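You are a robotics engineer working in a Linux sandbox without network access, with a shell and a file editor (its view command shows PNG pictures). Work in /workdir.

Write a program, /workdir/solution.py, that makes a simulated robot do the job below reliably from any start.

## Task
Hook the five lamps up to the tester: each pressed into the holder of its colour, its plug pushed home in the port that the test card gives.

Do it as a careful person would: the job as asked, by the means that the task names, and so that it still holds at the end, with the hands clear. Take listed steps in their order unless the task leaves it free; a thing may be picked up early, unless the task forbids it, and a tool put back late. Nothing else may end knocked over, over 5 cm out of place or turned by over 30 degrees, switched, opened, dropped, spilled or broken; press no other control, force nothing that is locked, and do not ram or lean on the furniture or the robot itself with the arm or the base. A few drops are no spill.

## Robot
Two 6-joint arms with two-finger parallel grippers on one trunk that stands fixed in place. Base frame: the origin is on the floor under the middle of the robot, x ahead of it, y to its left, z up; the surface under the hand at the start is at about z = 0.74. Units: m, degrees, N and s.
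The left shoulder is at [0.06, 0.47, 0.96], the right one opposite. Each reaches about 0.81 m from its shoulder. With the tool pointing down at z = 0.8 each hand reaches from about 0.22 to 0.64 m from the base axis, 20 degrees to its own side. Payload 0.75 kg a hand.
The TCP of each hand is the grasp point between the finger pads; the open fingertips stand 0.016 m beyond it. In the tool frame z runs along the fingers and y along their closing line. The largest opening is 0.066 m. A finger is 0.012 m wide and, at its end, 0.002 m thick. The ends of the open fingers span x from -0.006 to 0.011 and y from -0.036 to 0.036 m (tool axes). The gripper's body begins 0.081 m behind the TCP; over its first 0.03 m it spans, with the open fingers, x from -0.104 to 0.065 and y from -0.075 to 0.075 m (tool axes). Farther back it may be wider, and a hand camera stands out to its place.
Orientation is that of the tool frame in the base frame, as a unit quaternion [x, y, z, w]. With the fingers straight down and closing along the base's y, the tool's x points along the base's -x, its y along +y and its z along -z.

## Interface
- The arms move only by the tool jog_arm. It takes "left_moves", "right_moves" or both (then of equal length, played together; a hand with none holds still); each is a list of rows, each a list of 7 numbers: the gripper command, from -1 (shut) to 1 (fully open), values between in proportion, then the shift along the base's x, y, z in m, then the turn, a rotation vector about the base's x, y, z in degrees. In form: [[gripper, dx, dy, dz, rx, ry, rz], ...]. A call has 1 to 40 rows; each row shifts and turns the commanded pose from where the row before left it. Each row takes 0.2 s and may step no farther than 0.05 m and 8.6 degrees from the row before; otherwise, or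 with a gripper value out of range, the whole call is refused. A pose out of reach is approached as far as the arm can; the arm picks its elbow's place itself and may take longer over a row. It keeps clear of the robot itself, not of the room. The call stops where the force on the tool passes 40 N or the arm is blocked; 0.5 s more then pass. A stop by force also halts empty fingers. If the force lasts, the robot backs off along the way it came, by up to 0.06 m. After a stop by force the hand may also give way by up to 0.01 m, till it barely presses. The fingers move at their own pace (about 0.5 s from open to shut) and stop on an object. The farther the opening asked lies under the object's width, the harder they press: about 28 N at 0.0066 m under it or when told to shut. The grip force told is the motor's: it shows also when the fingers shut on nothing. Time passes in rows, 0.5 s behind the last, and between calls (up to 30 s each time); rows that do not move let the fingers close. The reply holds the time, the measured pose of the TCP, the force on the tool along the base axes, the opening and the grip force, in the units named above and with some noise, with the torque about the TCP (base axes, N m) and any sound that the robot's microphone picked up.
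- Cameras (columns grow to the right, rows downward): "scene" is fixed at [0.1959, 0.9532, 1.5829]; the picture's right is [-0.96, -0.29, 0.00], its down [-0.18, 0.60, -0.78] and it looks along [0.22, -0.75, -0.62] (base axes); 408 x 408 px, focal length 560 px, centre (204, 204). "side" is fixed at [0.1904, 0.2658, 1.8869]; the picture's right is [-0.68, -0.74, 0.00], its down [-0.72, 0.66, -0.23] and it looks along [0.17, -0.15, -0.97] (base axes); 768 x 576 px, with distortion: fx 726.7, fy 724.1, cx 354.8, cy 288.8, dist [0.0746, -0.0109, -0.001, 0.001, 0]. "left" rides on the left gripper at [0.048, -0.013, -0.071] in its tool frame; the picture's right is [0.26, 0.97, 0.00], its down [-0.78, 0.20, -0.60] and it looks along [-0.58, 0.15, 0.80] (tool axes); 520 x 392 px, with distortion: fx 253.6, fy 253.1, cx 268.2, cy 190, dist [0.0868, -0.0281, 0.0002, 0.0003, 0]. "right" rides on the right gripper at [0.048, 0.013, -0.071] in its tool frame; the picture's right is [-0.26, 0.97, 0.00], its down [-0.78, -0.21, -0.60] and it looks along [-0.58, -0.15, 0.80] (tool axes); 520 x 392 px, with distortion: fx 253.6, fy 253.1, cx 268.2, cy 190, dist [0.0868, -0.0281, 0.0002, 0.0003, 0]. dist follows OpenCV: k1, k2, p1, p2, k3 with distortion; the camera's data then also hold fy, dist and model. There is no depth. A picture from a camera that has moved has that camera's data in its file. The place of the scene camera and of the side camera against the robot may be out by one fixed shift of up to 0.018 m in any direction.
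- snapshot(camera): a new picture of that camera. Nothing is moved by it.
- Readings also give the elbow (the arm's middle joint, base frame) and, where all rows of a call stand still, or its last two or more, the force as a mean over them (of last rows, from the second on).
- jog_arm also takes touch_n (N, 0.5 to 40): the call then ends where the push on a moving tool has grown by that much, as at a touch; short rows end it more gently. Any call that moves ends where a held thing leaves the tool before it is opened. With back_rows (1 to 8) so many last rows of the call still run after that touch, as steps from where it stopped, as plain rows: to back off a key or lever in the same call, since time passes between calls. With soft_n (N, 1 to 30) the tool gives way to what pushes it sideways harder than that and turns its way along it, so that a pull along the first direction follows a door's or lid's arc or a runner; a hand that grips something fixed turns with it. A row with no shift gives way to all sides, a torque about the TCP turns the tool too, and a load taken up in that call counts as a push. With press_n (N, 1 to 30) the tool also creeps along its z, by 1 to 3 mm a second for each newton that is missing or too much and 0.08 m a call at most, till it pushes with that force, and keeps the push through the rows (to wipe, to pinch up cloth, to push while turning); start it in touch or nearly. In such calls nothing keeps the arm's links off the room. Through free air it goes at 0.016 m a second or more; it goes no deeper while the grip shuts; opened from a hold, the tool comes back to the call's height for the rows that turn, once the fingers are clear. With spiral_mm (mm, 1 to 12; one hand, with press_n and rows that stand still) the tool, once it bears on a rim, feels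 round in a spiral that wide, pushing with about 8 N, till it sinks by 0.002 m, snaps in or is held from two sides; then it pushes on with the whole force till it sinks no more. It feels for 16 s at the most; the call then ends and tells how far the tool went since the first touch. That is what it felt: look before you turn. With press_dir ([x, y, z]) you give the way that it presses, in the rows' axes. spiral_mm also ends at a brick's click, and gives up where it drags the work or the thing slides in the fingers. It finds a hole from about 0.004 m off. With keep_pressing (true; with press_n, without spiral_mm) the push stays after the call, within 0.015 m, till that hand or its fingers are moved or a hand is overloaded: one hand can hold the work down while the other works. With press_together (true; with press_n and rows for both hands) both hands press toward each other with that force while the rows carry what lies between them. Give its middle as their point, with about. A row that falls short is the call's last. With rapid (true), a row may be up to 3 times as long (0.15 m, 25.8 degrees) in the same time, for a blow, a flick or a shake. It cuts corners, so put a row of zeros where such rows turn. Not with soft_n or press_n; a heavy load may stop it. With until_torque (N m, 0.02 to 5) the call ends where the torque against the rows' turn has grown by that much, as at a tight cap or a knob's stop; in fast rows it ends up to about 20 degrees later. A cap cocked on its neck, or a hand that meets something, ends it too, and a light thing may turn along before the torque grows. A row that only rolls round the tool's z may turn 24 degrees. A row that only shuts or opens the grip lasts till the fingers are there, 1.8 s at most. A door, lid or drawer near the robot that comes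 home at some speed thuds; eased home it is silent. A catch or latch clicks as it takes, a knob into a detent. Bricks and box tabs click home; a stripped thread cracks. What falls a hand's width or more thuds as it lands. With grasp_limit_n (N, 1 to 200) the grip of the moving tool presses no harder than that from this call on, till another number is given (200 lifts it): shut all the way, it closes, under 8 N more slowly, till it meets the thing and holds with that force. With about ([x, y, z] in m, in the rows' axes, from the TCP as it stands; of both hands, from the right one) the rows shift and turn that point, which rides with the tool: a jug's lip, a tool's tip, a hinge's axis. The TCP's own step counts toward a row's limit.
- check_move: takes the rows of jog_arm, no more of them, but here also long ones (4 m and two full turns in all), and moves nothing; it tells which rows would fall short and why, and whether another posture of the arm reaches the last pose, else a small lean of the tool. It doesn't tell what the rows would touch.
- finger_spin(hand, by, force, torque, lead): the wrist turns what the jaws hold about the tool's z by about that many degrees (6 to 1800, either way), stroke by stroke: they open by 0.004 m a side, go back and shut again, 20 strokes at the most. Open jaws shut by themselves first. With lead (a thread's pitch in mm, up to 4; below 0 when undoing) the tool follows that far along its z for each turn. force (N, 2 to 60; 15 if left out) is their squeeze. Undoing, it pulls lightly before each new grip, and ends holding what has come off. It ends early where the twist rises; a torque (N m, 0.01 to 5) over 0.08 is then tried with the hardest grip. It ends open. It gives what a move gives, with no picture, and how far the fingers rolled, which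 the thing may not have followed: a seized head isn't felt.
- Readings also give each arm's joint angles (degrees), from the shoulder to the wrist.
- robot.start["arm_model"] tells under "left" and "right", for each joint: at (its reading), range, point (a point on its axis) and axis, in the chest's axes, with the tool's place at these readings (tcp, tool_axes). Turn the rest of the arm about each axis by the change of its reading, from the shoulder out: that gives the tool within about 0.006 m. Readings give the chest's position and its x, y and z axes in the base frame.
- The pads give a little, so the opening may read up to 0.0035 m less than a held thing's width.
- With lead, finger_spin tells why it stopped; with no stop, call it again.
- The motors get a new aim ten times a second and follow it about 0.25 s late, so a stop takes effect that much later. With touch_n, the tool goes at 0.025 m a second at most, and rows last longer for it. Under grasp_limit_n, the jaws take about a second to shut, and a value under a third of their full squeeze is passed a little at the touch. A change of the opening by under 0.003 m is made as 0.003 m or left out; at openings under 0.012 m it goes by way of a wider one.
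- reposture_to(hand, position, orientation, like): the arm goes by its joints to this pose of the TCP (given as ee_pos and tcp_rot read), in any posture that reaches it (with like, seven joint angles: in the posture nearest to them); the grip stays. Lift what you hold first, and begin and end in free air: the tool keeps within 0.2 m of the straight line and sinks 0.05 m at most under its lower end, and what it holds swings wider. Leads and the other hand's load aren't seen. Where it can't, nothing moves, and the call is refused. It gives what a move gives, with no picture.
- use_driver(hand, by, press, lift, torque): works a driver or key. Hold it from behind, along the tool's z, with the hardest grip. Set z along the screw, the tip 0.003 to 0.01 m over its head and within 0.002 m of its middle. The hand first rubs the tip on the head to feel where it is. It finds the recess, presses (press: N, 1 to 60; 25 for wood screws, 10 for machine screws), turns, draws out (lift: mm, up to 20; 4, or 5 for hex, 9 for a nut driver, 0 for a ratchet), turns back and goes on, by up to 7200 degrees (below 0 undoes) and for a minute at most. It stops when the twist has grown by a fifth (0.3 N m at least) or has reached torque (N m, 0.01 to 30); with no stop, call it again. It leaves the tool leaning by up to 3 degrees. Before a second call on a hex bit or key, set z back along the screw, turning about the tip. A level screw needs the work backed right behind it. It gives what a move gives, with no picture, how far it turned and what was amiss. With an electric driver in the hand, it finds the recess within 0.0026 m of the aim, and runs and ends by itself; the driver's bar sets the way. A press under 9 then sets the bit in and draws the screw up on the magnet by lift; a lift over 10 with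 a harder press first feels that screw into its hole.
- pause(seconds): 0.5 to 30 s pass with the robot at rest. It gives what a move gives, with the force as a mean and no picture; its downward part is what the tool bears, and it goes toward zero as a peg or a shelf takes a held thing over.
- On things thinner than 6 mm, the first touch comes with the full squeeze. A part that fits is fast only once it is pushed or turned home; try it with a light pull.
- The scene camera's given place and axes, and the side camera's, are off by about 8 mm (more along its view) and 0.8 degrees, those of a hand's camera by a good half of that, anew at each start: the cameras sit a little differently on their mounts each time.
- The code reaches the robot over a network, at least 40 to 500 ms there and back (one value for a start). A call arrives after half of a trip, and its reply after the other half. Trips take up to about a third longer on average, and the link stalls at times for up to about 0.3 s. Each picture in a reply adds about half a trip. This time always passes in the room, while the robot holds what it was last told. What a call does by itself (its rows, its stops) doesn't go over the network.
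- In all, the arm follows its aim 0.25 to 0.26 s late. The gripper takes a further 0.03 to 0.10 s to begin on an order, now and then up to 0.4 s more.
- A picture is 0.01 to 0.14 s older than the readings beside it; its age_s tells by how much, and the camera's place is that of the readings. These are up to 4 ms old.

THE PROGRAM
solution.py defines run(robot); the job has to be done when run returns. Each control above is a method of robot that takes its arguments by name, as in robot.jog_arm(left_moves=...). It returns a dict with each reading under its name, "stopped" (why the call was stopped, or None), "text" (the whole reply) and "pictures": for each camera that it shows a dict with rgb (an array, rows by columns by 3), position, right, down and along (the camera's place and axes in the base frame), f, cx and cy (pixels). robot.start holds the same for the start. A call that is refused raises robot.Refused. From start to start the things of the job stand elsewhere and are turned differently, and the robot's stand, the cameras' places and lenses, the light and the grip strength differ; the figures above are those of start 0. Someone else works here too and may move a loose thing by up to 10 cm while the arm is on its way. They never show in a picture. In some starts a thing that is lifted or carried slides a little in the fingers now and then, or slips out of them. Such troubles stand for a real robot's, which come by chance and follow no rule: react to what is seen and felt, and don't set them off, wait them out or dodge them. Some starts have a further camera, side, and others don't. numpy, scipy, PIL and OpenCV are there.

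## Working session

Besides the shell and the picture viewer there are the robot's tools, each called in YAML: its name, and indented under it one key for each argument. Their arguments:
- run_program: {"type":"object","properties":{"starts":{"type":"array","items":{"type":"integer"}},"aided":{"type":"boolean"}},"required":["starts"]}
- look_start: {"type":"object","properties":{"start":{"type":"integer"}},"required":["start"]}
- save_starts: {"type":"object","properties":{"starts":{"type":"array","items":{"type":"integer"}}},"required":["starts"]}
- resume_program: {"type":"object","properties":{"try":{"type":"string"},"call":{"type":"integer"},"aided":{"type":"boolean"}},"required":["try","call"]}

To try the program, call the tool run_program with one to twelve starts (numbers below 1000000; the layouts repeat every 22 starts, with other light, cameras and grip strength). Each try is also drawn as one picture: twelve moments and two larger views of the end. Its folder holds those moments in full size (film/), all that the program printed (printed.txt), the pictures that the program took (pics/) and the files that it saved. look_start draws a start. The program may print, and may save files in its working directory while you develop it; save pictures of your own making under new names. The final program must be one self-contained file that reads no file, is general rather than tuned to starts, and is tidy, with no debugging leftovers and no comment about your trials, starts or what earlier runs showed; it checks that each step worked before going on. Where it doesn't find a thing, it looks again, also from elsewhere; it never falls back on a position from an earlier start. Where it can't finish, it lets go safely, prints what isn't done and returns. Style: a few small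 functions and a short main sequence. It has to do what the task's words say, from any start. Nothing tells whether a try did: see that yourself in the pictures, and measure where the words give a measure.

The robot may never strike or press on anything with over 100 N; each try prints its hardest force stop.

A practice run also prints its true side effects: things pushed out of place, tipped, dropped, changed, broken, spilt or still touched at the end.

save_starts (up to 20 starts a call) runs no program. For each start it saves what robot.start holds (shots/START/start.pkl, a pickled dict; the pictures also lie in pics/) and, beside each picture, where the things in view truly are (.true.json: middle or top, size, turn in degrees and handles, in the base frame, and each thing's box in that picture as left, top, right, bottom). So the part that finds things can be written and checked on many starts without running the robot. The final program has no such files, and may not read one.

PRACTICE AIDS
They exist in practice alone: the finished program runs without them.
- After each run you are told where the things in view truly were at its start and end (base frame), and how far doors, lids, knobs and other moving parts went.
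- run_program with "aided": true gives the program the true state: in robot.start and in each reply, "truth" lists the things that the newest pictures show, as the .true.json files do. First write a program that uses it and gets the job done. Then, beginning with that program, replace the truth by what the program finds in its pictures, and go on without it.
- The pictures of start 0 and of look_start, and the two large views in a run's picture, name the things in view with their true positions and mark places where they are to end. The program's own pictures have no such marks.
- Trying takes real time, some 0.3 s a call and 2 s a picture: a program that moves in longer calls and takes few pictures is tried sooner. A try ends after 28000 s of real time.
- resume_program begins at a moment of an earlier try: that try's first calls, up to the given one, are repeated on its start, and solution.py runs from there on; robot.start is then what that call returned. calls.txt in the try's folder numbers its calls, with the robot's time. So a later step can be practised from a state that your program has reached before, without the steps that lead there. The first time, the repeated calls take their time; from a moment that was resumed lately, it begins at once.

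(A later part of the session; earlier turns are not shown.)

```bash
cd /workdir; sed -n 1,290p w/p4_job.py
```

```text
# ---------------------------------------------------------------- planning

def hand_points(opening):
    """Points along the gripper's outermost edges, in the tool's frame."""
    y = opening / 2
    edges = [([-0.004, y + 0.001, 0.017], [-0.028, y + 0.008, -0.06]), ([0.01, y + 0.002, 0.017], [0.02, y + 0.026, -0.03]),
             ([0.02, y + 0.026, -0.03], [0.02, 0.078, -0.075]), ([0.02, 0.078, -0.075], [-0.035, 0.078, -0.075]),
             ([-0.035, 0.078, -0.075], [-0.11, 0.02, -0.075]), ([0.03, 0.015, -0.055], [0.07, 0.025, -0.07]), ([0.07, 0.025, -0.07], [0.045, 0.03, -0.2])]
    half = np.vstack([np.linspace(a, b, 6) for a, b in edges])
    return np.vstack([half, half * [1, -1, 1]])


def clearance(tools, opening, boxes):
    """The least distance from the hand to the boxes (pose of the middle, half sizes) for each tool pose."""
    points = hand_points(opening) @ tools[:, :3, :3].swapaxes(1, 2) + tools[:, None, :3, 3]
    beyond = np.array([abs(place(inv(M), points)) - half for M, half in boxes])
    return (norm(np.maximum(beyond, 0), axis=3) + np.minimum(beyond.max(3), 0)).min((0, 2))


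def crowding(room, scale):
    return np.exp(np.minimum(-room / scale, 5))


def upright(M):
    return M[2, 0] < -0.7


def in_socket(goal):
    return goal[2, 3] > -0.04


def tip(thing, arm, socket):
    """Where the tip of a held thing's pin is, in a socket's frame."""
    return place(inv(socket) @ arm.pose @ arm.held, thing.PIN * X)


class Move:
    """One hand's way of taking a thing to a goal in the tester's frame: the angle of its grip, and its roll at either end."""

    def __init__(self, cost, arm, goal, angle, pick_roll, put_roll):
        self.cost, self.arm, self.goal, self.angle = cost, arm, goal, angle
        self.pick_roll, self.put_roll = turn('X', pick_roll), turn('X', put_roll)

    def grip(self, thing):
        return self.pick_roll @ thing.grip(self.angle, not upright(thing.pose))


class Job:
    ROLLS = np.arange(-180, 180, 10)

    def __init__(self, robot):
        self.arms = left, right = Arm(robot, 'left'), Arm(robot, 'right')
        left.other, right.other = right, left
        self.lamps, self.plugs = ({colour: kind(colour) for colour in PAINT} for kind in (Lamp, Plug))
        self.things = [*self.lamps.values(), *self.plugs.values()]
        self.tester = self.colours = None

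    def obstacles(self, but=None):
        """The robot's body, the tester, the lamps and the plugs in its ports, as boxes."""
        boxes = [(pose([0, 0, 0.6]), [0.192, 0.6, 0.243])]
        if self.tester is not None:
            boxes.append((self.tester @ pose(-0.0275 * Z), [0.055, 0.13, 0.0275]))
        standing = [thing for thing in self.things if thing.pose is not None and (isinstance(thing, Lamp) or thing.seat is not None)]
        return boxes + [thing.box(thing.pose) for thing in standing if thing is not but]

    def effort(self, arm, tools, opening, thing=None, margin=0.012):
        """The cost of each tool pose, from the arm's posture and from what is near the hand."""
        busy = [] if arm.other.held is None else arm.other.boxes()
        return arm.strain(tools) + crowding(clearance(tools, opening, self.obstacles(thing) + busy), margin)

    def grip_costs(self, arm, thing, M, lying):
        """The cost of holding the thing at pose M, for each of its grips and each roll about its axis."""
        rolls = np.array([M @ turn('X', roll) for roll in self.ROLLS])
        tools = (rolls @ np.array([thing.grip(angle, lying) for angle in thing.ANGLES])[:, None]).reshape(-1, 4, 4)
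        table = (pose([0.4, 0, min(TABLE, M[2, 3] - 0.006) - 0.11]), [1, 1, 0.1])
        room = clearance(tools, thing.WIDTH + 0.018, self.obstacles(thing) + [table])
        askew = tools[:, 2, 1] / (0.25 if M[2, 3] < TABLE + 0.018 else 0.7)
        cost = arm.strain(tools) + 0.5 * arm.strain(tools @ back(0.09)) + 0.6 * crowding(room, 0.004) + askew ** 2
        return (cost + 100 * (tools[:, 2, 2] > -0.45)).reshape(len(thing.ANGLES), -1)

    def best_move(self, thing, start, goal, arms=None):
        """The easiest way for one hand to take the thing from a pose to a goal. A lamp's lead should end up towards the robot,
        and a plug's push should not have too long a lever on the shoulder."""
        liking = np.minimum(list(thing.ANGLES.values()), 50 if in_socket(goal) else 0.3)[:, None, None]
        first, last = self.ROLLS[:, None], self.ROLLS
        twist = upright(start) * ((first / 60) ** 4 + ((last - first) / 70) ** 2) + upright(goal) * (last / 110) ** 2
        corners = 100 * isinstance(thing, Plug) * (first % 90)
        moves, end = [], self.tester @ goal
        for arm in arms or self.arms:
            pick, put = (self.grip_costs(arm, thing, M, not upright(start)) for M in (start, end))
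            lever = in_socket(goal) * abs(np.cross(end[:3, 3] - arm.shoulder, end[:3, 0])[2])
            cost = pick[:, :, None] + put[:, None] + liking + twist + corners + crowding(0.62 - lever, 0.05)
            a, i, j = np.unravel_index(cost.argmin(), cost.shape)
            moves.append(Move(cost.min(), arm, goal, list(thing.ANGLES)[a], self.ROLLS[i], self.ROLLS[j]))
        return min(moves, key=lambda move: move.cost)

    def by_way_of(self, thing, stop):
        """The first of two moves that take a thing home with a stop on the way, at the cost of both."""
        move = self.best_move(thing, thing.pose, stop)
        move.cost += 1 + self.best_move(thing, self.tester @ stop, thing.home).cost
        return move

    def stops(self, thing):
        """Where a thing can be put down for another grip: in a free holder, or on the table in front of the tester."""
        taken = [lamp.seat for lamp in self.lamps.values() if lamp.seat is not None]
        holders = [holder(k) for k in range(5) if isinstance(thing, Lamp) and all(apart(holder(k), seat) > 0.01 for seat in taken)]
        spots = [pose([-0.14, y, thing.WIDTH / 2 - 0.055]) @ turn('Z', yaw) for y in (-0.08, 0, 0.08) for yaw in (-50, 0, 50)]
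        return holders + ([] if upright(thing.pose) else spots)

    def plan(self, thing):
        moves = [self.best_move(thing, thing.pose, thing.home)]
        if moves[0].cost > 2 and not thing.at_home():
            moves += [self.by_way_of(thing, stop) for stop in self.stops(thing)]
        return min(moves, key=lambda move: move.cost)

    def covers(self, colour, plug):
        """How likely the lead of this colour, once it is hooked up, comes down on a loose plug."""
        if plug.pose is None:
            return 0.5
        x, y, _ = place(inv(self.tester), plug.pose[:3, 3])
        ends = sorted(things[colour].home[1, 3] for things in (self.lamps, self.plugs))
        return ramp(x, -0.28, -0.19) * ramp(abs(y - np.clip(y, *ends)), 0.1, 0.04)

    def order(self):
        """The order of the colours that leaves a free holder for each hand-over and buries no loose plug under a lead."""
        homes, costs = {colour: k for k, colour in enumerate(self.colours)}, {}
        for (colour, lamp), k in itertools.product(self.lamps.items(), range(5)):
            costs[colour, k] = 0 if lamp.pose is None else (self.best_move(lamp, lamp.pose, lamp.home) if k == homes[colour] else self.by_way_of(lamp, holder(k))).cost

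        def cost(order):
            moves = sum(min(costs[colour, homes[later]] for later in order[i:]) for i, colour in enumerate(order))
            return moves + 1.5 * sum(self.covers(earlier, self.plugs[later]) for earlier, later in itertools.combinations(order, 2))
        return min(itertools.permutations(self.colours), key=cost)

    # ------------------------------------------------------------ looking

    def use(self, arm):
        """Sends idle hands other than this one out of the way."""
        for other in self.arms:
            if other is not arm and other.held is None and apart(other.pose, other.rest) > 0.05:
                other.travel(other.rest, 0.03)
        return arm

    def hover(self, spot, offset, arms):
        """Brings the hand that gets there most easily to an offset (in its own axes) from a spot."""
        leans = grid(np.arange(-75, 76, 15), np.arange(0, 51, 10)).reshape(-1, 2)
        tools = np.array([pose(spot) @ leaning(*lean) @ pose(offset) for lean in leans])
        liking = norm((leans - [0, 12]) / [60, 35], axis=1) ** 2
        arm, costs = min(((arm, self.effort(arm, tools, 0.066) + liking) for arm in arms), key=lambda item: item[1].min())
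        if arm.held is None:
            arm.grip = 1.0
        self.use(arm).travel(tools[costs.argmin()], 0.03)
        return arm

    def overlook(self, spot, arms=None, distance=0.18):
        return self.hover(spot, [0.04, 0, -distance], arms or self.arms).look()

    def see_tester(self, view, doubt):
        """Measures the tester anew, and with it what sits in it; tells whether it shows."""
        model, sigma = tester_model(self.colours, [ball for thing in self.things for ball in thing.balls()]), [doubt] * 3 + [doubt / 3] * 3
        M, share = fit(view, model, self.tester, sigma, 0.4)
        guess = spot_tester(view, self.colours)[0] if share < 0.65 else None
        if guess is not None:
            M, _ = max((M, share), fit(view, model, guess, [7, 7, 7, 2, 2, 2], 0.4), key=lambda item: item[1])
        if M is not None:
            self.tester = M
            for thing in self.things:
                thing.pose = thing.pose if thing.seat is None else M @ thing.seat
        return M is not None

    def find_tester(self, arms=None):
        middle = np.array([0.5, -0.03, TESTER_TOP]) if self.tester is None else self.tester[:3, 3]
        for shift in ([0, 0], [-0.09, 0], [0.06, -0.1], [0.06, 0.1], [-0.07, -0.12], [-0.07, 0.12], [0.1, 0], [-0.16, 0]):
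            view = self.overlook(middle + [*shift, 0] + 0.03 * X, arms, 0.22)
            guess, colours = spot_tester(view, self.colours)
            if guess is not None:
                self.tester, self.colours = guess, colours
                if self.see_tester(view, 7):
                    return view
        raise Setback('the tester was not found')

    def read_card(self):
        """The port (from 0) for each colour. The fingers hide part of the card, so its two columns are read from different places."""
        colours = digits = None
        for ahead, side in itertools.product((0.12, 0.07, 0.17), (-0.13, 0.13, -0.2, 0.2, -0.06, 0.06)):
            if (digits if side < 0 else colours) is None:
                view = self.overlook(self.tester[:3, 3] + [ahead, side, 0], distance=0.22)
                faces = [card_face(view, self.tester, yaw) for yaw in (0, -10, 10, -20, 20)]
                sure, reading = max((read_digits(*face) for face in faces), key=lambda item: item[0])
                digits = digits or (reading if sure > 0.45 else None)
                colours = colours or next(filter(None, (read_dots(*face) for face in faces)), None)
        if not (colours and digits):
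            raise Setback('the test card could not be read')
        return dict(zip(colours, digits))

    def see_seated(self, view, thing):
        """Tells whether the thing shows in its socket, and notes whether it is all the way home there."""
        seat = self.tester @ thing.seat
        M, _ = thing.measure(view, seat, [4, 1.5, 1.5, 4, 4, 4])
        if M is not None:
            thing.pose, thing.done = M, thing.snapped and abs((inv(seat) @ M)[0, 3]) < 0.004
        return M is not None

    def may_lie(self, thing, view, spots, level, reach):
        """Which of some spots at one level the thing can be at."""
        x, y, _ = place(inv(self.tester), spots).T
        ok = (norm(spots - view.eye, axis=1) < 0.4) & (((abs(x) < 0.065) & (abs(y) < 0.14)) == (level > TESTER_TOP))
        lamp = self.lamps[thing.colour]
        if thing is not lamp and lamp.pose is not None:
            ok &= (x < 0.08) & (norm(spots - lamp.pose[:3, 3], axis=1) < LEAD + 0.05)
        for other in (lamp, thing):
            if other.seat is not None or other is not thing and other.pose is not None:
                ok &= norm(np.cross(unit(spots - view.eye), place(other.pose, other.MIDDLE) - view.eye), axis=1) > 1.2 * other.WIDTH
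        return ok if thing.pose is None else ok & (norm(spots - thing.pose[:3, 3], axis=1) < reach)

    def sight(self, view, thing, sure, reach=1.0):
        """Looks for a thing in a picture: in its socket, if it has one, or else within reach of where it was."""
        if thing.seat is not None and self.see_seated(view, thing):
            return True
        last, found = thing.pose, []
        for _, guess in thing.candidates(view, lambda spots, level: self.may_lie(thing, view, spots, level, reach))[:4]:
            if upright(guess) and last is not None and upright(last):
                guess = pose(guess[:3, 3], last[:3, :3])
            M, merit = thing.measure(view, guess, [5, 5, 5, 1, 3, 3] if upright(guess) else [4, 4, 5, 4, 4, 8])
            unlikely = isinstance(thing, Lamp) and not (upright(guess) or thing.handled) or thing.seat is not None
            found.append((merit - 0.2 * unlikely - (0.25 * apart(guess, last) / reach if last is not None else 0), M))
        merit, M = max(found, key=lambda item: item[0], default=(0, None))
        if merit > sure:
            thing.pose, thing.seat, thing.snapped = M, None, False
        return merit > sure

    def see_held(self, view, thing, arm):
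        """Measures how the thing sits in the fingers, where it may have slid or tipped."""
        pivot, fits = pose(thing.STATION * X), []
        for angle in (0, -14, 14, -28, 28):
            M, share = fit(view, thing.model, arm.pose @ arm.held @ pivot @ turn('Y', angle) @ inv(pivot), [3, 0.4, 2, 1, 5, 1], 0.42)
            fits.append((M, 0 if M is None else share - abs(angle) / 400))
            if share > 0.7:
                break
        M, _ = max(fits, key=lambda item: item[1])
        if M is None:
            raise Setback(f'the {thing.name} does not show in the fingers')
        arm.held = inv(arm.pose) @ M
        middle, half = thing.box(M)
        view.hide(place(middle, half * list(itertools.product((-1, 1), repeat=3))))

    def survey(self):
        """Looks over the table until each lamp has shown, and where the plugs lie."""
        x, y, _ = self.tester[:3, 3]
        first = [[x + 0.02, y - 0.27], *([max(x - 0.2, 0.27), y + side] for side in (-0.16, 0, 0.18)), [x + 0.02, y + 0.3]]
        for i, spot in enumerate(first + sorted(AREA, key=lambda spot: norm([spot[0] - x, abs(spot[1] - y) / 2 - 0.14]))):
            if i >= len(first) and all(lamp.pose is not None for lamp in self.lamps.values()):
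                return
            view = self.overlook([*spot, TABLE + 0.02], distance=0.22)
            for thing in self.things:
                if thing.pose is None:
                    self.sight(view, thing, 0.95)

    def find(self, thing):
        """Looks for a thing where it should be, then farther and farther away and with less and less demand; tells whether it showed."""
        lamp = self.lamps[thing.colour]
        expected = self.tester[:2, 3] - [0.2, 0] if thing.pose is None else thing.pose[:2, 3]
        if thing is not lamp and lamp.pose is not None:
            way = expected - lamp.pose[:2, 3]
            expected = lamp.pose[:2, 3] + unit(way) * min(norm(way), LEAD - 0.06)
        for sure, count in ((0.92, 3), (0.8, 9), (0.65, 18)):
            for spot in [expected] + sorted(AREA, key=lambda spot: norm(spot - expected))[:count]:
                view = self.overlook([*spot, TABLE + 0.02])
                self.see_tester(view, 9)
                if self.sight(view, thing, sure):
                    return True
        return False

    # ------------------------------------------------------------ handling

    def approach(self, thing, opening):
        """Brings a hand to where it can take the thing, and plans anew on what it sees from there."""
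        move = self.plan(thing)
        for attempt in range(5):
            if move.cost > 12:
                raise Setback(f'no hand can get at the {thing.name}')
            arm = self.use(move.arm)
            arm.grip = opening / 0.033 - 1
            arm.travel(thing.pose @ move.grip(thing) @ back(0.09))
            view = arm.look()
            self.see_tester(view, 7)
            if not self.sight(view, thing, 0.55, 0.15):
                raise Setback(f'the {thing.name} is not where it was')
```

```bash
cd /workdir; sed -n 290,560p w/p4_job.py; sed -n 172,194p w/p1_see.py
```

```text
                raise Setback(f'the {thing.name} is not where it was')
            for lamp in self.lamps.values():
                if lamp is not thing and lamp.seat is None and lamp.pose is not None and apart(lamp.pose, thing.pose) < 0.15:
                    self.sight(view, lamp, 0.85, 0.15)
            move = self.best_move(thing, thing.pose, move.goal, [arm])
            if move.cost > 2 + 2 * attempt:
                move = self.plan(thing)
            step = gap(arm.pose, thing.pose @ move.grip(thing) @ back(0.09))
            if move.arm is arm and norm(step[:3]) < 0.045 + 0.02 * attempt and norm(step[3:]) < 0.5 + 0.25 * attempt:
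                return move
        raise Setback(f'the {thing.name} could not be made out')

    def pick(self, thing, move):
        arm, grip = move.arm, move.grip(thing)
        run_up = arm.run_up((thing.pose @ grip)[:3, 2], 0.014)
        arm.land(thing.pose @ grip @ back(0.033), run_up, 0.006)
        M, _ = fit(arm.look(), thing.model, thing.pose, [4, 4, 4, 1, 2, 2] if upright(thing.pose) else [4, 4, 4, 2, 2, 5])
        if M is None:
            raise Setback(f'the {thing.name} does not show from near by')
        thing.pose, thing.handled = M, True
        if arm.land(M @ grip, run_up, 0.0018) > 0.009:
            raise Setback(f'the fingers did not get round the {thing.name}')
        arm.set_opening(0)
        if abs(arm.opening + 0.001 - thing.WIDTH) > 0.003:
            raise Setback(f'the {thing.name} was not gripped')
        grip = inv(move.pick_roll) @ grip
        grip[[0, 2], 3] = (inv(M @ move.pick_roll) @ arm.pose)[[0, 2], 3]
        arm.held = inv(grip)

    def lift(self, thing, arm):
        """Draws the thing out of its socket or off the table."""
        arm.jog(split(-0.045 * thing.pose[:3, 0] if upright(thing.pose) or thing.seat is not None else 0.045 * Z, 0.008))
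        thing.seat = None

    def lay_out(self, lamp, arm):
        """If a held lamp's plug may lie under another lead or too near the robot, lifts the lamp till the plug hangs free
        and lays that down again in front of the tester, with its tail towards the hand that will take it."""
        plug = self.plugs[lamp.colour]
        buried = any(other.done and self.covers(colour, plug) > 0.25 for colour, other in self.plugs.items())
        if plug.seat is None and (buried or plug.pose is None or plug.pose[0, 3] < 0.245):
            x, y, _ = place(self.tester, [-0.19, lamp.home[1, 3] / 2, 0])
            spot, side = np.array([max(x, 0.29), y]), np.sign((self.tester @ plug.home)[1, 3])
            halfway = (arm.pose[:2, 3] + (spot if plug.pose is None else plug.pose[:2, 3])) / 2
            for point in ([*halfway, TABLE + LEAD + 0.04], [*spot, TABLE + LEAD + 0.04], [spot[0], spot[1] + 0.09 * side, TABLE + LEAD - 0.1]):
                self.hover(point, -0.04 * X, [arm])
            plug.pose = pose([*spot, TABLE])

    def aim(self, thing, move, distance):
        """The tool's pose that has the pin this far before its socket."""
        return self.tester @ move.goal @ move.put_roll @ pose(-(thing.PIN + distance) * X) @ inv(move.arm.held)

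    def see_both(self, thing, arm, doubt):
        """Measures the held thing and the tester in one picture; tells whether the tester shows."""
        view = arm.look()
        self.see_held(view, thing, arm)
        return self.see_tester(view, doubt)

    def carry(self, thing, move):
        """Carries the thing to a place from which the hand can see all of the tester."""
        arm = move.arm
        for _ in range(3):
            arm.travel(pose(place(self.tester, [-0.015, move.goal[1, 3], 0]), self.aim(thing, move, 0)[:3, :3]) @ back(0.12))
            before = self.tester
            if not self.see_both(thing, arm, 8):
                self.find_tester([arm])
            elif apart(before, self.tester) < 0.035:
                return
        raise Setback('the tester could not be made out')

    def line_up(self, thing, move, beside):
        """Brings the pin just before its socket, or as far beside that as asked. The readings' error changes
        on the way down, so the pin and the socket are measured again until the hand has all but got there."""
        arm = move.arm
        self.carry(thing, move)
        arm.go(pose(0.03 * Z) @ self.aim(thing, move, 0.012), 0.015)
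        run_up = arm.run_up((self.tester @ move.goal)[:3, 0], 0.006)
        for doubt in (6, 4, 2.5, 2.5, 2.5):
            if not self.see_both(thing, arm, doubt):
                raise Setback('the tester does not show from near by')
            lookout = self.aim(thing, move, 0.006)
            step = gap(arm.pose, lookout)
            if norm(step[:3]) < 0.005 and norm(step[3:]) < np.radians(3):
                break
            if arm.strain(lookout[None])[0] > 3:
                raise Setback(f'the {thing.name} sits askew in the fingers')
            arm.land(lookout, run_up, 0.003)
        socket = self.tester @ move.goal
        for _ in range(4):
            miss = np.r_[-0.002, beside] - tip(thing, arm, socket)
            if norm(miss * [0.5, 1, 1]) > 0.001:
                arm.step(socket[:3, :3] @ miss * (1 if norm(miss) > 0.0015 else 0.7), run_up)

    def poke(self, thing, move):
        """Moves the pin on gently and tells whether it has entered the socket."""
        arm, socket = move.arm, self.tester @ move.goal
        arm.jog(split(0.008 * socket[:3, 0], 0.003))
        arm.bear(4.5 * socket[:3, 0])
        x, y, z = tip(thing, arm, socket)
        return x - 0.5 * np.hypot(y, z) > thing.ENTERED

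    def hold_down(self, arm, y):
        """Sets a hand's shut fingertips on the tester's top, as near to the line y as it can, and bears down."""
        busy = [(inv(self.tester) @ M, half) for M, half in arm.other.boxes()]
        if not self.see_tester(self.overlook(place(self.tester, [0, y / 2 + arm.shoulder[1] / 8, 0]), [arm]), 9):
            raise Setback('the other hand does not see the tester')
        spots = grid([-0.033, 0.035], np.arange(-0.108, 0.11, 0.012), [0]).reshape(-1, 3)
        outward = heading(place(self.tester, y * Y) - arm.shoulder)
        leans = [leaning(outward + yaw, tilt) @ turn('Z', roll) @ back(0.017) for yaw, tilt, roll in grid([-20, 0, 20], [15, 25, 35, 45, 55], [-80, -40, 0, 40, 80]).reshape(-1, 3)]
        tools = np.array([pose(spot + 0.012 * Z) @ leans for spot in place(self.tester, spots)]).reshape(-1, 4, 4)
        costs = arm.strain(tools) + np.repeat(abs(spots[:, 1] - y) / 0.1 + 0.2 * (spots[:, 0] < 0), len(leans))
        costs += crowding(clearance(tools, 0, self.obstacles()), 0.005) + 2 * crowding(clearance(inv(self.tester) @ tools, 0, busy), 0.01)
        if costs.min() > 8:
            raise Setback('the other hand cannot reach the tester')
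        arm.grip = -1.0
        arm.travel(pose(0.03 * Z) @ tools[costs.argmin()])
        if arm.land(tools[costs.argmin()], arm.run_up(-Z, 0.006), 0.004) < 0.012:
            arm.bear(-7 * Z, -0.012 * Z)
            if norm(arm.force) < 24:
                arm.bear(-12 * Z)

    @contextlib.contextmanager
    def steadied(self, arm, y):
        """The tester would slide under a plug's push, so this hand holds it down meanwhile."""
        tester = self.tester
        with contextlib.suppress(Setback):
            self.hold_down(arm, y)
        self.tester = tester
        yield
        with contextlib.suppress(Setback):
            arm.bear(0 * Z, 0.03 * Z)
            arm.travel(arm.rest, 0.03)

    def press_home(self, thing, arm):
        """Pushes harder step by step, with a wiggle against the friction, till the thing snaps in or the hand has gone too far for that."""
        start, aimed, (along, across, _) = arm.pose, 0, (self.tester @ thing.home)[:3, :3].T
        wiggle = np.outer([1, 1, -1, -1, -1, -1, 1, 1], 0.00125 * across)
        with contextlib.nullcontext() if arm.snapped or upright(thing.home) else self.steadied(arm.other, thing.home[1, 3]), contextlib.suppress(Setback):
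            for _ in range(11):
                gone = max(gap(start, arm.pose)[:3] @ along, aimed)
                if arm.snapped or gone > 0.011:
                    break
                push = arm.push + 2.5 * along * (norm(arm.push) < 23 and norm(arm.force) < 30)
                arm.bear(push, (gone - aimed) * along, wiggle if norm(push) > 11 else ())
                aimed = gone
            arm.bear(0 * X)
        thing.snapped = thing.done = arm.snapped

    def let_go(self, arm):
        arm.held = None
        if arm.push.any():
            arm.bear(0 * X)
        if arm.grip == -1:
            arm.set_opening(arm.opening + 0.016)
        arm.jog(split(gap(arm.pose, arm.pose @ back(0.06)), 0.015))

    def set_down(self, thing, arm, goal, turns=(0,)):
        """Sets the thing down near a goal in front of the tester, where the table is bare and it can be taken again."""
        view = self.overlook(place(self.tester, goal[:3, 3]), [arm], 0.15)
        self.see_tester(view, 9)
        options = grid(np.arange(-0.04, 0.041, 0.02), np.arange(-0.08, 0.081, 0.02), turns).reshape(-1, 3)
        places = np.array([self.tester @ pose(goal[:3, 3] + [x, y, 0]) @ turn('Z', yaw) @ pose(R=goal[:3, :3]) for x, y, yaw in options])
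        around = grid(*2 * [np.linspace(-0.027, 0.027, 19)], [0]).reshape(-1, 3)
        costs = 6 * view.at(view.marks(), (places @ pose(thing.MIDDLE))[:, None, :3, 3] + around).mean(1) + norm(options[:, :2], axis=1) / 0.15
        costs += self.effort(arm, places @ inv(arm.held), arm.opening, thing, 0.005)
        M = places[min(np.argsort(costs)[:10], key=lambda i: costs[i] + self.best_move(thing, places[i], thing.home).cost / 2)]
        arm.travel(pose(0.03 * Z) @ M @ inv(arm.held))
        arm.land(pose(0.005 * Z) @ M @ inv(arm.held), arm.run_up(-Z, 0.006), 0.003)
        thing.pose = pointing(M[:3, 3], M[:3, 0])

    def insert(self, thing, move):
        """Puts the pin into a socket, and presses it home if that is the thing's own."""
        arm = move.arm
        for beside in 0.001 * (thing.BEST_AIM + np.array([[0, 0], [0, 0], [-1.2, -0.5], [1.2, -0.5], [0, 1.2]])):
            self.line_up(thing, move, beside)
            arm.snapped = False
            if self.poke(thing, move):
                thing.seat = move.goal @ move.put_roll @ (inv(move.pick_roll) if upright(move.goal) else np.eye(4))
                if thing.at_home():
                    self.press_home(thing, arm)
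                if thing.done or not thing.at_home() or self.see_both(thing, arm, 4) and tip(thing, arm, self.tester @ thing.home)[0] > thing.PIN / 2:
                    thing.pose = self.tester @ thing.seat
                    return
            thing.seat = None
            arm.bear(0 * X, -0.03 * (self.tester @ move.goal)[:3, 0])
        raise Setback(f'the {thing.name} did not go into its socket')

    def advance(self, thing, move):
        """Takes the gripped thing to the move's goal and lets it go there."""
        if thing.at_home():
            move.arm.snapped = False
            self.press_home(thing, move.arm)
        else:
            self.lift(thing, move.arm)
            if isinstance(thing, Lamp) and move.goal is thing.home:
                self.lay_out(thing, move.arm)
            if in_socket(move.goal):
                self.insert(thing, move)
            else:
                self.set_down(thing, move.arm, move.goal @ move.put_roll)
        self.let_go(move.arm)

    def recover(self, thing):
        """After a setback, sets down what is still held loose and takes the hands away."""
        for arm in self.arms:
            if arm.held is not None and thing.seat is None:
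                M = arm.pose @ arm.held
                thing.pose = pose([*M[:2, 3], TABLE])
                with contextlib.suppress(Setback):
                    if arm.opening > 0.006:
                        arm.bear(0 * X, -0.025 * M[:3, 0])
                        self.set_down(thing, arm, pose([-0.14, arm.shoulder[1] / 12, -0.043], (inv(self.tester) @ M)[:3, :3]), (-40, -20, 0, 20, 40))
            with contextlib.suppress(Setback):
                if arm.held is not None or arm.pose[2, 3] < CLEAR - 0.07:
                    self.let_go(arm)

    def mount(self, thing):
        """Takes a thing home, in as many moves and attempts as that needs."""
        lost, setbacks = isinstance(thing, Plug) or thing.pose is None or thing.handled, 0
        for _ in range(8):
            try:
                if thing.done or lost and not self.find(thing) or thing.done:
                    return
                move = self.approach(thing, thing.WIDTH + (0.016, 0.01, 0.022)[setbacks % 3])
                self.pick(thing, move)
                self.advance(thing, move)
                lost = False
            except Setback as setback:
                print(f'{setback}; trying again')
                self.recover(thing)
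                lost, setbacks = True, setbacks + 1

    def check(self):
        """Takes back the mark 'done' from each thing that doesn't show at home, from any of several places."""
        doubted = [thing for thing in self.things if thing.done]
        for spot in ([-0.07, 0.06, 0], [-0.07, -0.06, 0], [-0.11, 0, 0], [-0.02, 0.12, 0], [-0.02, -0.12, 0]):
            if doubted:
                view = self.overlook(place(self.tester, spot), distance=0.15)
                if not self.see_tester(view, 9):
                    view = self.find_tester()
                doubted = [thing for thing in doubted if not (self.see_seated(view, thing) and thing.done)]
        for thing in doubted:
            thing.done = False


AREA = list(grid([0.25, 0.37, 0.49, 0.61], np.arange(-0.45, 0.46, 0.15)).reshape(-1, 2))


def run(robot):
    job = Job(robot)
    try:
        job.find_tester()
        ports = job.read_card()
        for k, colour in enumerate(job.colours):
            job.lamps[colour].home, job.plugs[colour].home = holder(k), port(ports[colour])
        job.survey()
        order = job.order()
        for _ in range(2):
            for colour in order:
                job.mount(job.lamps[colour])
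                if job.lamps[colour].done:
                    job.mount(job.plugs[colour])
            job.check()
            if all(thing.done for thing in job.things):
                break
    except Setback as setback:
        print(setback)
    with contextlib.suppress(Setback):
        job.use(None)
    missing = [thing.name for thing in job.things if not thing.done]
    print('Not done: ' + ', '.join(missing) if missing else 'All five lamps are hooked up.')


def outline(view, model, M):
    """The samples of a model at pose M, with their pixels, their normals and whether they are in sight."""
    E = model(place(inv(M), view.eye))
    uv, along, out = (view.project(place(M, E[:, :3] + d)) for d in (0, 1e-4 * E[:, 3:6], 1e-4 * E[:, 6:9]))
    n = unit((along - uv)[:, ::-1] * [1, -1])
    n *= np.where((n * (out - uv)).sum(1) < 0, -1, 1)[:, None]
    return E, uv, n, sample(view.free, uv) > 0.9


def strength(step, contrast):
    """How well a step in colour suits an edge's contrast; a contrast of zero is suited by any step."""
    return np.where(contrast.any(-1), (step * contrast).sum(-1), norm(3 * step - 2 * step.mean(-1, keepdims=True), axis=-1))


def search(view, model, guess, sigma):
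    """The rough pose, as a nudge of the guess, at which the model's outline shows the most contrast."""
    rng = np.random.default_rng(0)
    x, spread = np.zeros(6), np.diag(sigma ** 2)
    shade = np.log(view.rgb + 15) * 60
    size = norm(sigma[:3]) * view.f[0] / max(apart(view.camera, guess), 0.05)
    for reach in np.geomspace(np.clip(size / 2, 3, 12), 2, 5):
```

```bash
cd /workdir; cat w/dev.py; cat w/off.py; cat w/ls.py; cat w/lg.py; cat w/t63.py; cat w/t65.py
```

```text
"""dev harness: logs steps, saves looks with overlays and resumable states"""
import sys, os, pickle, time, traceback, builtins
sys.path.insert(0,'/workdir/w')
import core
from core import *
np.set_printoptions(precision=3,suppress=True,linewidth=200)
class Abort(BaseException): pass
MAXSET,MAXCALLS=5,680
class S: sets=0; calls=0; t=0.0; depth=0; n=0; truth={}; view=None; LOG=None; last=None
def say(*a):
    if S.LOG is None: S.LOG=open('log.txt','w')
    print(f'{S.calls:4d} {S.t:5.0f} '+' '*S.depth+' '.join(map(str,a)),file=S.LOG,flush=True)
def mm(g): return '['+' '.join(f'{v:.1f}' for v in np.r_[g[:3]*1000,np.degrees(g[3:])])+']'
def ps(M): return 'None' if M is None else f'({M[0,3]*1000:.0f},{M[1,3]*1000:.0f},{M[2,3]*1000:.0f} h{heading(M[:3,0]):.0f} e{np.degrees(np.arcsin(np.clip(M[2,0],-1,1))):.0f})'
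def draw(view,model,M,im,z=1,bad=False):
    E,uv,n,seen=outline(view,model,M); off,st=nearest_edges(view,uv,n,E[:,9:],2)
    for p,s,o,t in zip(uv,seen,off,st):
        if s: cv2.circle(im,tuple(np.clip((p+.5)*z-.5,-99,9999).round().astype(int).tolist()),1,(255,0,255) if bad else (0,255,0) if abs(o)<1.2 and t>5 else (0,0,255),-1)
class Spy:
    def __init__(s,r): s.r=r; s.start=r.start; s.Refused=r.Refused
    def __getattr__(s,k):
        f=getattr(s.r,k)
        def g(**kw):
            if S.sets>MAXSET or S.calls>MAXCALLS: raise Abort
            r=f(**kw); S.calls+=1; S.t=r.get('time',S.t); S.last=r
            if k=='snapshot': S.truth={t['name']:t for t in r.get('truth',[])}; S.pic=r['pictures'][kw['camera']]
            extra=[l for l in r['text'].split('\n') if not l.startswith(('left_','right_','chest','time','left j','right j','stops so far'))] if k!='snapshot' else []
            if extra: say('   >',' | '.join(extra)[:260])
            return r
        return g
def wrap(cls,name,pre=None,post=None):
    f=getattr(cls,name)
    def g(self,*a,**k):
        if pre: say(name,pre(self,*a,**k))
        S.depth+=1
        try: r=f(self,*a,**k)
        except Setback as e:
            if not hasattr(e,'told'): say('!! SETBACK',e); e.told=1; S.sets+=1
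            raise
        finally: S.depth-=1
        if post:
            t=post(self,r,*a,**k)
            if t: say(name,'->',t)
        return r
    setattr(cls,name,g)
def flush():
    if S.view is not None: cv2.imwrite(f'looks/{S.n:03d}.jpg',S.view.im,[1,92])
def install():
    os.makedirs('looks',exist_ok=True); core.print=lambda *a:say('PRINT',*a)
    look=Arm.look
    def look2(self):
        flush(); S.n+=1; S.view=None; v=look(self); S.view=v
        v.im=cv2.resize((255*(np.clip(S.pic['rgb']/255.*v.rgb.mean()/S.pic['rgb'].mean(),0,1))**.8).astype(np.uint8)[...,::-1],None,fx=2,fy=2,interpolation=cv2.INTER_CUBIC)
        pickle.dump(dict(pic=S.pic,camera=v.camera,tool=self.pose,opening=self.opening,truth=S.truth,side=self.side),open(f'looks/{S.n:03d}.pkl','wb'))
        say(f'#{S.n} look',self.side,(self.pose[:3,3]*1000).round(),np.degrees(self.joints).round()); return v
    Arm.look=look2
    fit0=core.fit
    def fit2(view,model,guess,sigma,least=0.5):
        M,share=fit0(view,model,guess,sigma,least)
        nm=getattr(getattr(model,'__self__',None),'name',model.__qualname__.split('_')[0])
        say('  fit',nm,f'{share:.2f}',ps(guess) if M is None else ps(M)+' d'+mm(gap(np.eye(4),inv(guess)@M)),'FAIL' if M is None else '')
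        if hasattr(view,'im'): draw(view,model,guess if M is None else M,view.im,2,M is None)
        S.fits=getattr(S,'fits',[]); S.fits.append((S.n,nm,guess,sigma,M,share))
        return M,share
    core.fit=fit2
    mv=lambda m:f'{m.arm.side} cost {m.cost:.2f} angle {m.angle} rolls {np.degrees(np.arctan2(m.pick_roll[2,1],m.pick_roll[1,1])):.0f},{np.degrees(np.arctan2(m.put_roll[2,1],m.put_roll[1,1])):.0f} goal {ps(m.goal)}'
    def state(job,thing):
        if thing.done: return '(done) '+thing.name
        robots=[a.robot for a in job.arms]
        for a in job.arms: a.robot=None
        pickle.dump(job,open(f'state_{S.calls}.pkl','wb'))
        for a,r in zip(job.arms,robots): a.robot=r
        S.name=thing.name; return '=========== '+thing.name
    def tr(thing):
        t=S.truth.get(thing.colour+(' plate lamp' if isinstance(thing,Lamp) else ' lamp plug')); T=S.truth.get('lamp tester')
        if not t: return ''
        s=f" true {t['centre']} tilt {t.get('tilt')}"
        if T: s+=f" rel {(place(inv(pose(T['centre'])@turn('Z',(T['yaw']+180)%180-90)),t['centre'])*1000).round()}"
        return s
    wrap(Job,'mount',state)
    wrap(Job,'find_tester',lambda j,*a:'',lambda j,r,*a:ps(j.tester)+str(j.colours))
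    wrap(Job,'read_card',lambda j:'',lambda j,r:str({k:int(v) for k,v in r.items()}))
    wrap(Job,'survey',lambda j:'',lambda j,r:' '.join(t.name[0]+t.name[-4]+ps(t.pose) for t in j.things))
    wrap(Job,'order',None,lambda j,r,*a:str(r))
    wrap(Job,'find',lambda j,t:t.name,lambda j,r,t:(ps(t.pose) if r else 'NOT FOUND')+tr(t))
    wrap(Job,'plan',None,lambda j,r,*a:mv(r))
    wrap(Job,'approach',None,lambda j,r,*a:mv(r))
    def pk(j,r,t,m): S.held=m.arm.held; return f'opening {m.arm.opening} off {mm(gap(t.grip(m.angle,not upright(t.pose)),inv(m.arm.held)))}'
    wrap(Job,'pick',None,pk)
    wrap(Job,'see_held',None,lambda j,r,v,t,a:mm(gap(np.eye(4),inv(S.held)@a.held)))
    wrap(Job,'see_seated',None,lambda j,r,v,t:f'{t.name} {r and mm(gap(np.eye(4),inv(j.tester@t.seat)@t.pose))} {tr(t)}')
    wrap(Job,'check',lambda j:'',lambda j,r:str([t.name for t in j.things if not t.done]))
    wrap(Job,'recover',lambda j,*a:''); wrap(Job,'set_down',lambda j,*a:'',lambda j,r,t,*a:ps(t.pose))
    wrap(Arm,'land',None,lambda a,r,M,ru,w: f'off {mm(gap(a.pose,M))}')
    k0,h0,b0=Job.poke,Job.press_home,Arm.bear
    f=lambda t:'({:.1f} {:.1f} {:.1f})'.format(*t)
    def poke(job,t,m):
        a=m.arm; K=job.tester@m.goal; t0=tip(t,a,K)*1000; q=np.degrees(a.joints).round(); slip=gap(np.eye(4),inv(S.held)@a.held)
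        r=k0(job,t,m); t1=tip(t,a,K)*1000
        S.pokes=getattr(S,'pokes',[]); S.pokes.append((S.calls,S.n,t.name,a.side,t0,t1,r,q))
        say('poke','in' if r else 'MISS',f(t0),f(t1),f'q{q[1]:.0f},{q[2]:.0f} slip {slip[0]*1000:.0f},{np.degrees(slip[4]):.0f}'); return r
    def press(job,t,a):
        K=job.tester@t.home; tr=[tip(t,a,K)*1000]; top=[0]; F=[]
        def bear(b,*x):
            try: b0(b,*x)
            finally:
                if b is a: tr.append(tip(t,a,K)*1000); F.append(norm(a.force)); top[0]=max(top[0],norm(x[0]))
                else: say('brace',x[0][2],'F',b.force,'at',(place(inv(job.tester),b.pose[:3,3])*1000).round(),np.degrees(b.joints).round())
        Arm.bear=bear
        try: h0(job,t,a)
        finally: Arm.bear=b0
        say('push','SNAP' if a.snapped else 'FAIL',f'{top[0]:.1f}N',' '.join(f'{t[0]:.1f}' for t in tr[:-1]),f(tr[-2]) if len(tr)>1 else '','F',np.round(F[:-1]).astype(int))
    Job.poke,Job.press_home=poke,press
    l0=Job.lay_out
    def lay(j,t,a):
        c=S.calls; l0(j,t,a)
        if S.calls>c: say('laid',ps(j.plugs[t.colour].pose))
    Job.lay_out=lay
    wrap(Job,'hold_down',lambda j,a,y:f'{a.side} y {y*1000:.0f}')
def main(robot,body=None):
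    install(); t=time.process_time()
    try: (body or core.run)(Spy(robot))
    except Abort: say('ABORT')
    except Exception: say(traceback.format_exc()); print(traceback.format_exc()[-600:])
    flush(); pickle.dump(getattr(S,'fits',[]),open('fits.pkl','wb')); pickle.dump(getattr(S,'pokes',[]),open('pokes.pkl','wb')); say('cpu',round(time.process_time()-t))
def resume(robot,path):
    job=pickle.load(open('/workdir/runs/'+path,'rb')); r=robot.pause(seconds=0.5)
    for a,b in zip(job.arms,job.arms[::-1]): a.robot=robot; a.note(r); a.other=b
    for t in job.things: t.snapped=getattr(t,'snapped',t.done)
    return job
"""offline helpers"""
import sys,glob,pickle,re,time; sys.path.insert(0,'/workdir/w')
import core,dev
from core import *
from dev import mm,ps,draw
from mont import mont
def view(run,n):
    d=pickle.load(open(f'/workdir/runs/{run}/looks/{n:03d}.pkl','rb')); v=View(d['pic'],d['camera'])
    for side,hull in itertools.product((-1,1),FINGER_HULLS): v.hide(place(d['tool'],(hull+[0,d['opening']/2,0])*[1,side,1]))
    v.expose(); v.d=d; v.run,v.n=run,n
    return v
def canvas(v,z=2): return cv2.resize((255*(np.clip(v.d['pic']['rgb']/255.*v.rgb.mean()/v.d['pic']['rgb'].mean(),0,1))**.8).astype(np.uint8)[...,::-1],None,fx=z,fy=z,interpolation=cv2.INTER_CUBIC)
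def crop(v,model,M,centre=None,r=55,z=3):
    im=canvas(v,z); 
    if M is not None and model: draw(v,model,M,im,z)
    c=(v.project(M[:3,3] if centre is None else centre)*z).astype(int); im=cv2.copyMakeBorder(im,*[r*z]*4,0); c=np.clip(c,0,[520*z,392*z])
    return im[c[1]:c[1]+2*r*z,c[0]:c[0]+2*r*z]
def fits(run): return pickle.load(open(f'/workdir/runs/{run}/fits.pkl','rb'))
def thing(name): c,k=name.split(); return (Lamp if k=='lamp' else Plug)(c)
def truth(v,name):
    c,k=name.split(); return v.d['truth'].get(c+(' plate lamp' if k=='lamp' else ' lamp plug'))
def true_tester(v):
    T=v.d['truth'].get('lamp tester'); return T and pose([*T['centre'][:2],TESTER_TOP])@turn('Z',(T['yaw']+180)%180-90)
def runs(p): return sorted(d.split('/')[-1] for d in glob.glob('/workdir/runs/'+p))
"""ls.py RUN [from to]: one line per mount"""
import sys,glob,re
for d in sorted(glob.glob('/workdir/runs/'+sys.argv[1])):
  a,b=(int(sys.argv[2]),int(sys.argv[3])) if len(sys.argv)>3 else (0,99999); print('\n##',d[-11:],end=''); n=''; last=None
  for l in open(d+'/log.txt'):
    try: c=int(l[:4])
    except ValueError: print(l.rstrip()); continue
    t=re.sub(' +',' ',l[10:].strip()); o=None
    if t.startswith('#'): n=t.split()[0]
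    if not a<=c<=b: continue
    w=t.split()
    if t.startswith('mount ='): o=f'\n{c}{n} {w[2]} {w[3]}:'
    elif t.startswith('approach'): g=re.search(r'goal \((-?\d+),(-?\d+)',t); o=f"{w[2][0].upper()}{float(w[4]):.1f}/{w[6]}"+('>tab' if int(g[1])<-100 else f'>{3-round(int(g[2])/48)}')
    elif t.startswith('push'): o=w[1]+w[2][:-3]
    elif t.startswith('laid'): o='LAID'
    elif t.startswith('poke MISS'): o=n+'miss'
    elif 'stopped in' in t: o=n+'STOP'
    elif 'heard' in t and 'heard: snap' not in t: o=n+t[t.index('heard')+7:][:8].upper()
    elif 'NOT FOUND' in t: o='NOTFOUND'
    elif 'SETBACK' in t: o=n+'!'+' '.join(w[-3:])+';'
    elif 'out of reach' in t: o='body' if 'body' in t else 'reach'; o=None if last==o else o
    elif t.startswith(('check ->','cpu','Traceback','ABORT','PRINT Not','PRINT All')): o='\n'+str(c)+' '+t
    if o: print(o,end=' '); last=o
"""lg.py RUN [from to [level]]  level 0 key events, 1 + looks & good fits, 2 all"""
import sys,glob,re
for d in sorted(glob.glob('/workdir/runs/'+sys.argv[1])):
  a,b=(int(sys.argv[2]),int(sys.argv[3])) if len(sys.argv)>3 else (0,99999); lv=int(sys.argv[4]) if len(sys.argv)>4 else 0
  n=''
  for l in open(d+'/log.txt'):
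    try: c=int(l[:4])
    except ValueError: print(l.rstrip()); continue
    t=re.sub(' +',' ',l[10:].strip())
    if t.startswith('#'): n=t.split()[0]
    if not a<=c<=b or 'joints allow' in t and '|' not in t: continue
    t=re.sub(r"\w+ joints allow[^|]*\|?",'',t)
    t=re.sub(r"stops so far[^|]*\|?",'',t); t=t.replace('(the readings are from after the stop)','').replace('the commanded pose is now the measured one','reset')
    if t.strip()=='>': continue
    if lv<2 and (t.startswith('fit') and 'FAIL' in t and 'tester' not in t): continue
    if lv<2 and t.startswith('shift'): continue
    if lv<1 and (t.startswith(('fit','#','land','plan','see_held','see_seated','pick','find_tester','read_card','survey','recover','mount (done','> heard: snap','order')) or t=='pick' or re.match(r'(find \w+ \w+|press \d+ N)$',t)): continue
    print(c,n if lv<1 else '',t[:170])
from off import *
keep,R=pickle.load(open('multi.pkl','rb'))
def att(M):
    if M is None: return 0,0,0
    r=np.degrees(np.arctan2(M[2,1],M[2,2])); return np.degrees(np.arcsin(M[2,0])),(r+45)%90-45,place(M,Plug.MIDDLE)[2]*1000-740
for d,r in zip(keep,R):
    i=int(np.argmax([x[1] for x in r])); a=att(r[i][0]); b=att(r[0][0])
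    print(f"{d['run'][9:]}:{d['n']} d{d['dist']*100:.0f} T{d['tilt']-90},{d['z']*1000-740:.0f} | {r[0][1]:.2f} {b[0]:.0f},{b[1]:.0f},{b[2]:.0f} | {r[i][1]:.2f} {a[0]:.0f},{a[1]:.0f},{a[2]:.0f}")
from off import *
import sys
for run in runs(sys.argv[1]):
    s=run[9:]+': '; b=''
    for l in open(f'/workdir/runs/{run}/log.txt'):
        t=re.sub(r'[\[\]]',' ',l[10:]).split()
        if not t: continue
        if t[0]=='mount' and t[1][0]=='=': nm=t[2][0]+t[3][0]; b=''
        if t[0]=='approach': h=t[2][0].upper()
        if t[0]=='poke': q=[x for x in t if x[0]=='q'][0]
        if t[0]=='hold_down': y=int(t[-1])
        if t[0]=='brace' and float(t[1])<-1: b=f"d{abs(float(t[8])-y):.0f}"
        if t[0]=='push' and nm[1]=='p':
            i=[k for k,x in enumerate(t) if x[0]=='('][0] if '(' in l else 3
            s+=f"{nm[0]}{h}{q}{b} {t[1][0]}{t[2][:-3]} x{'/'.join(x.split('.')[0] for x in t[i-2:i])} F{t[-1]}; "; b=''
    print(s)
```

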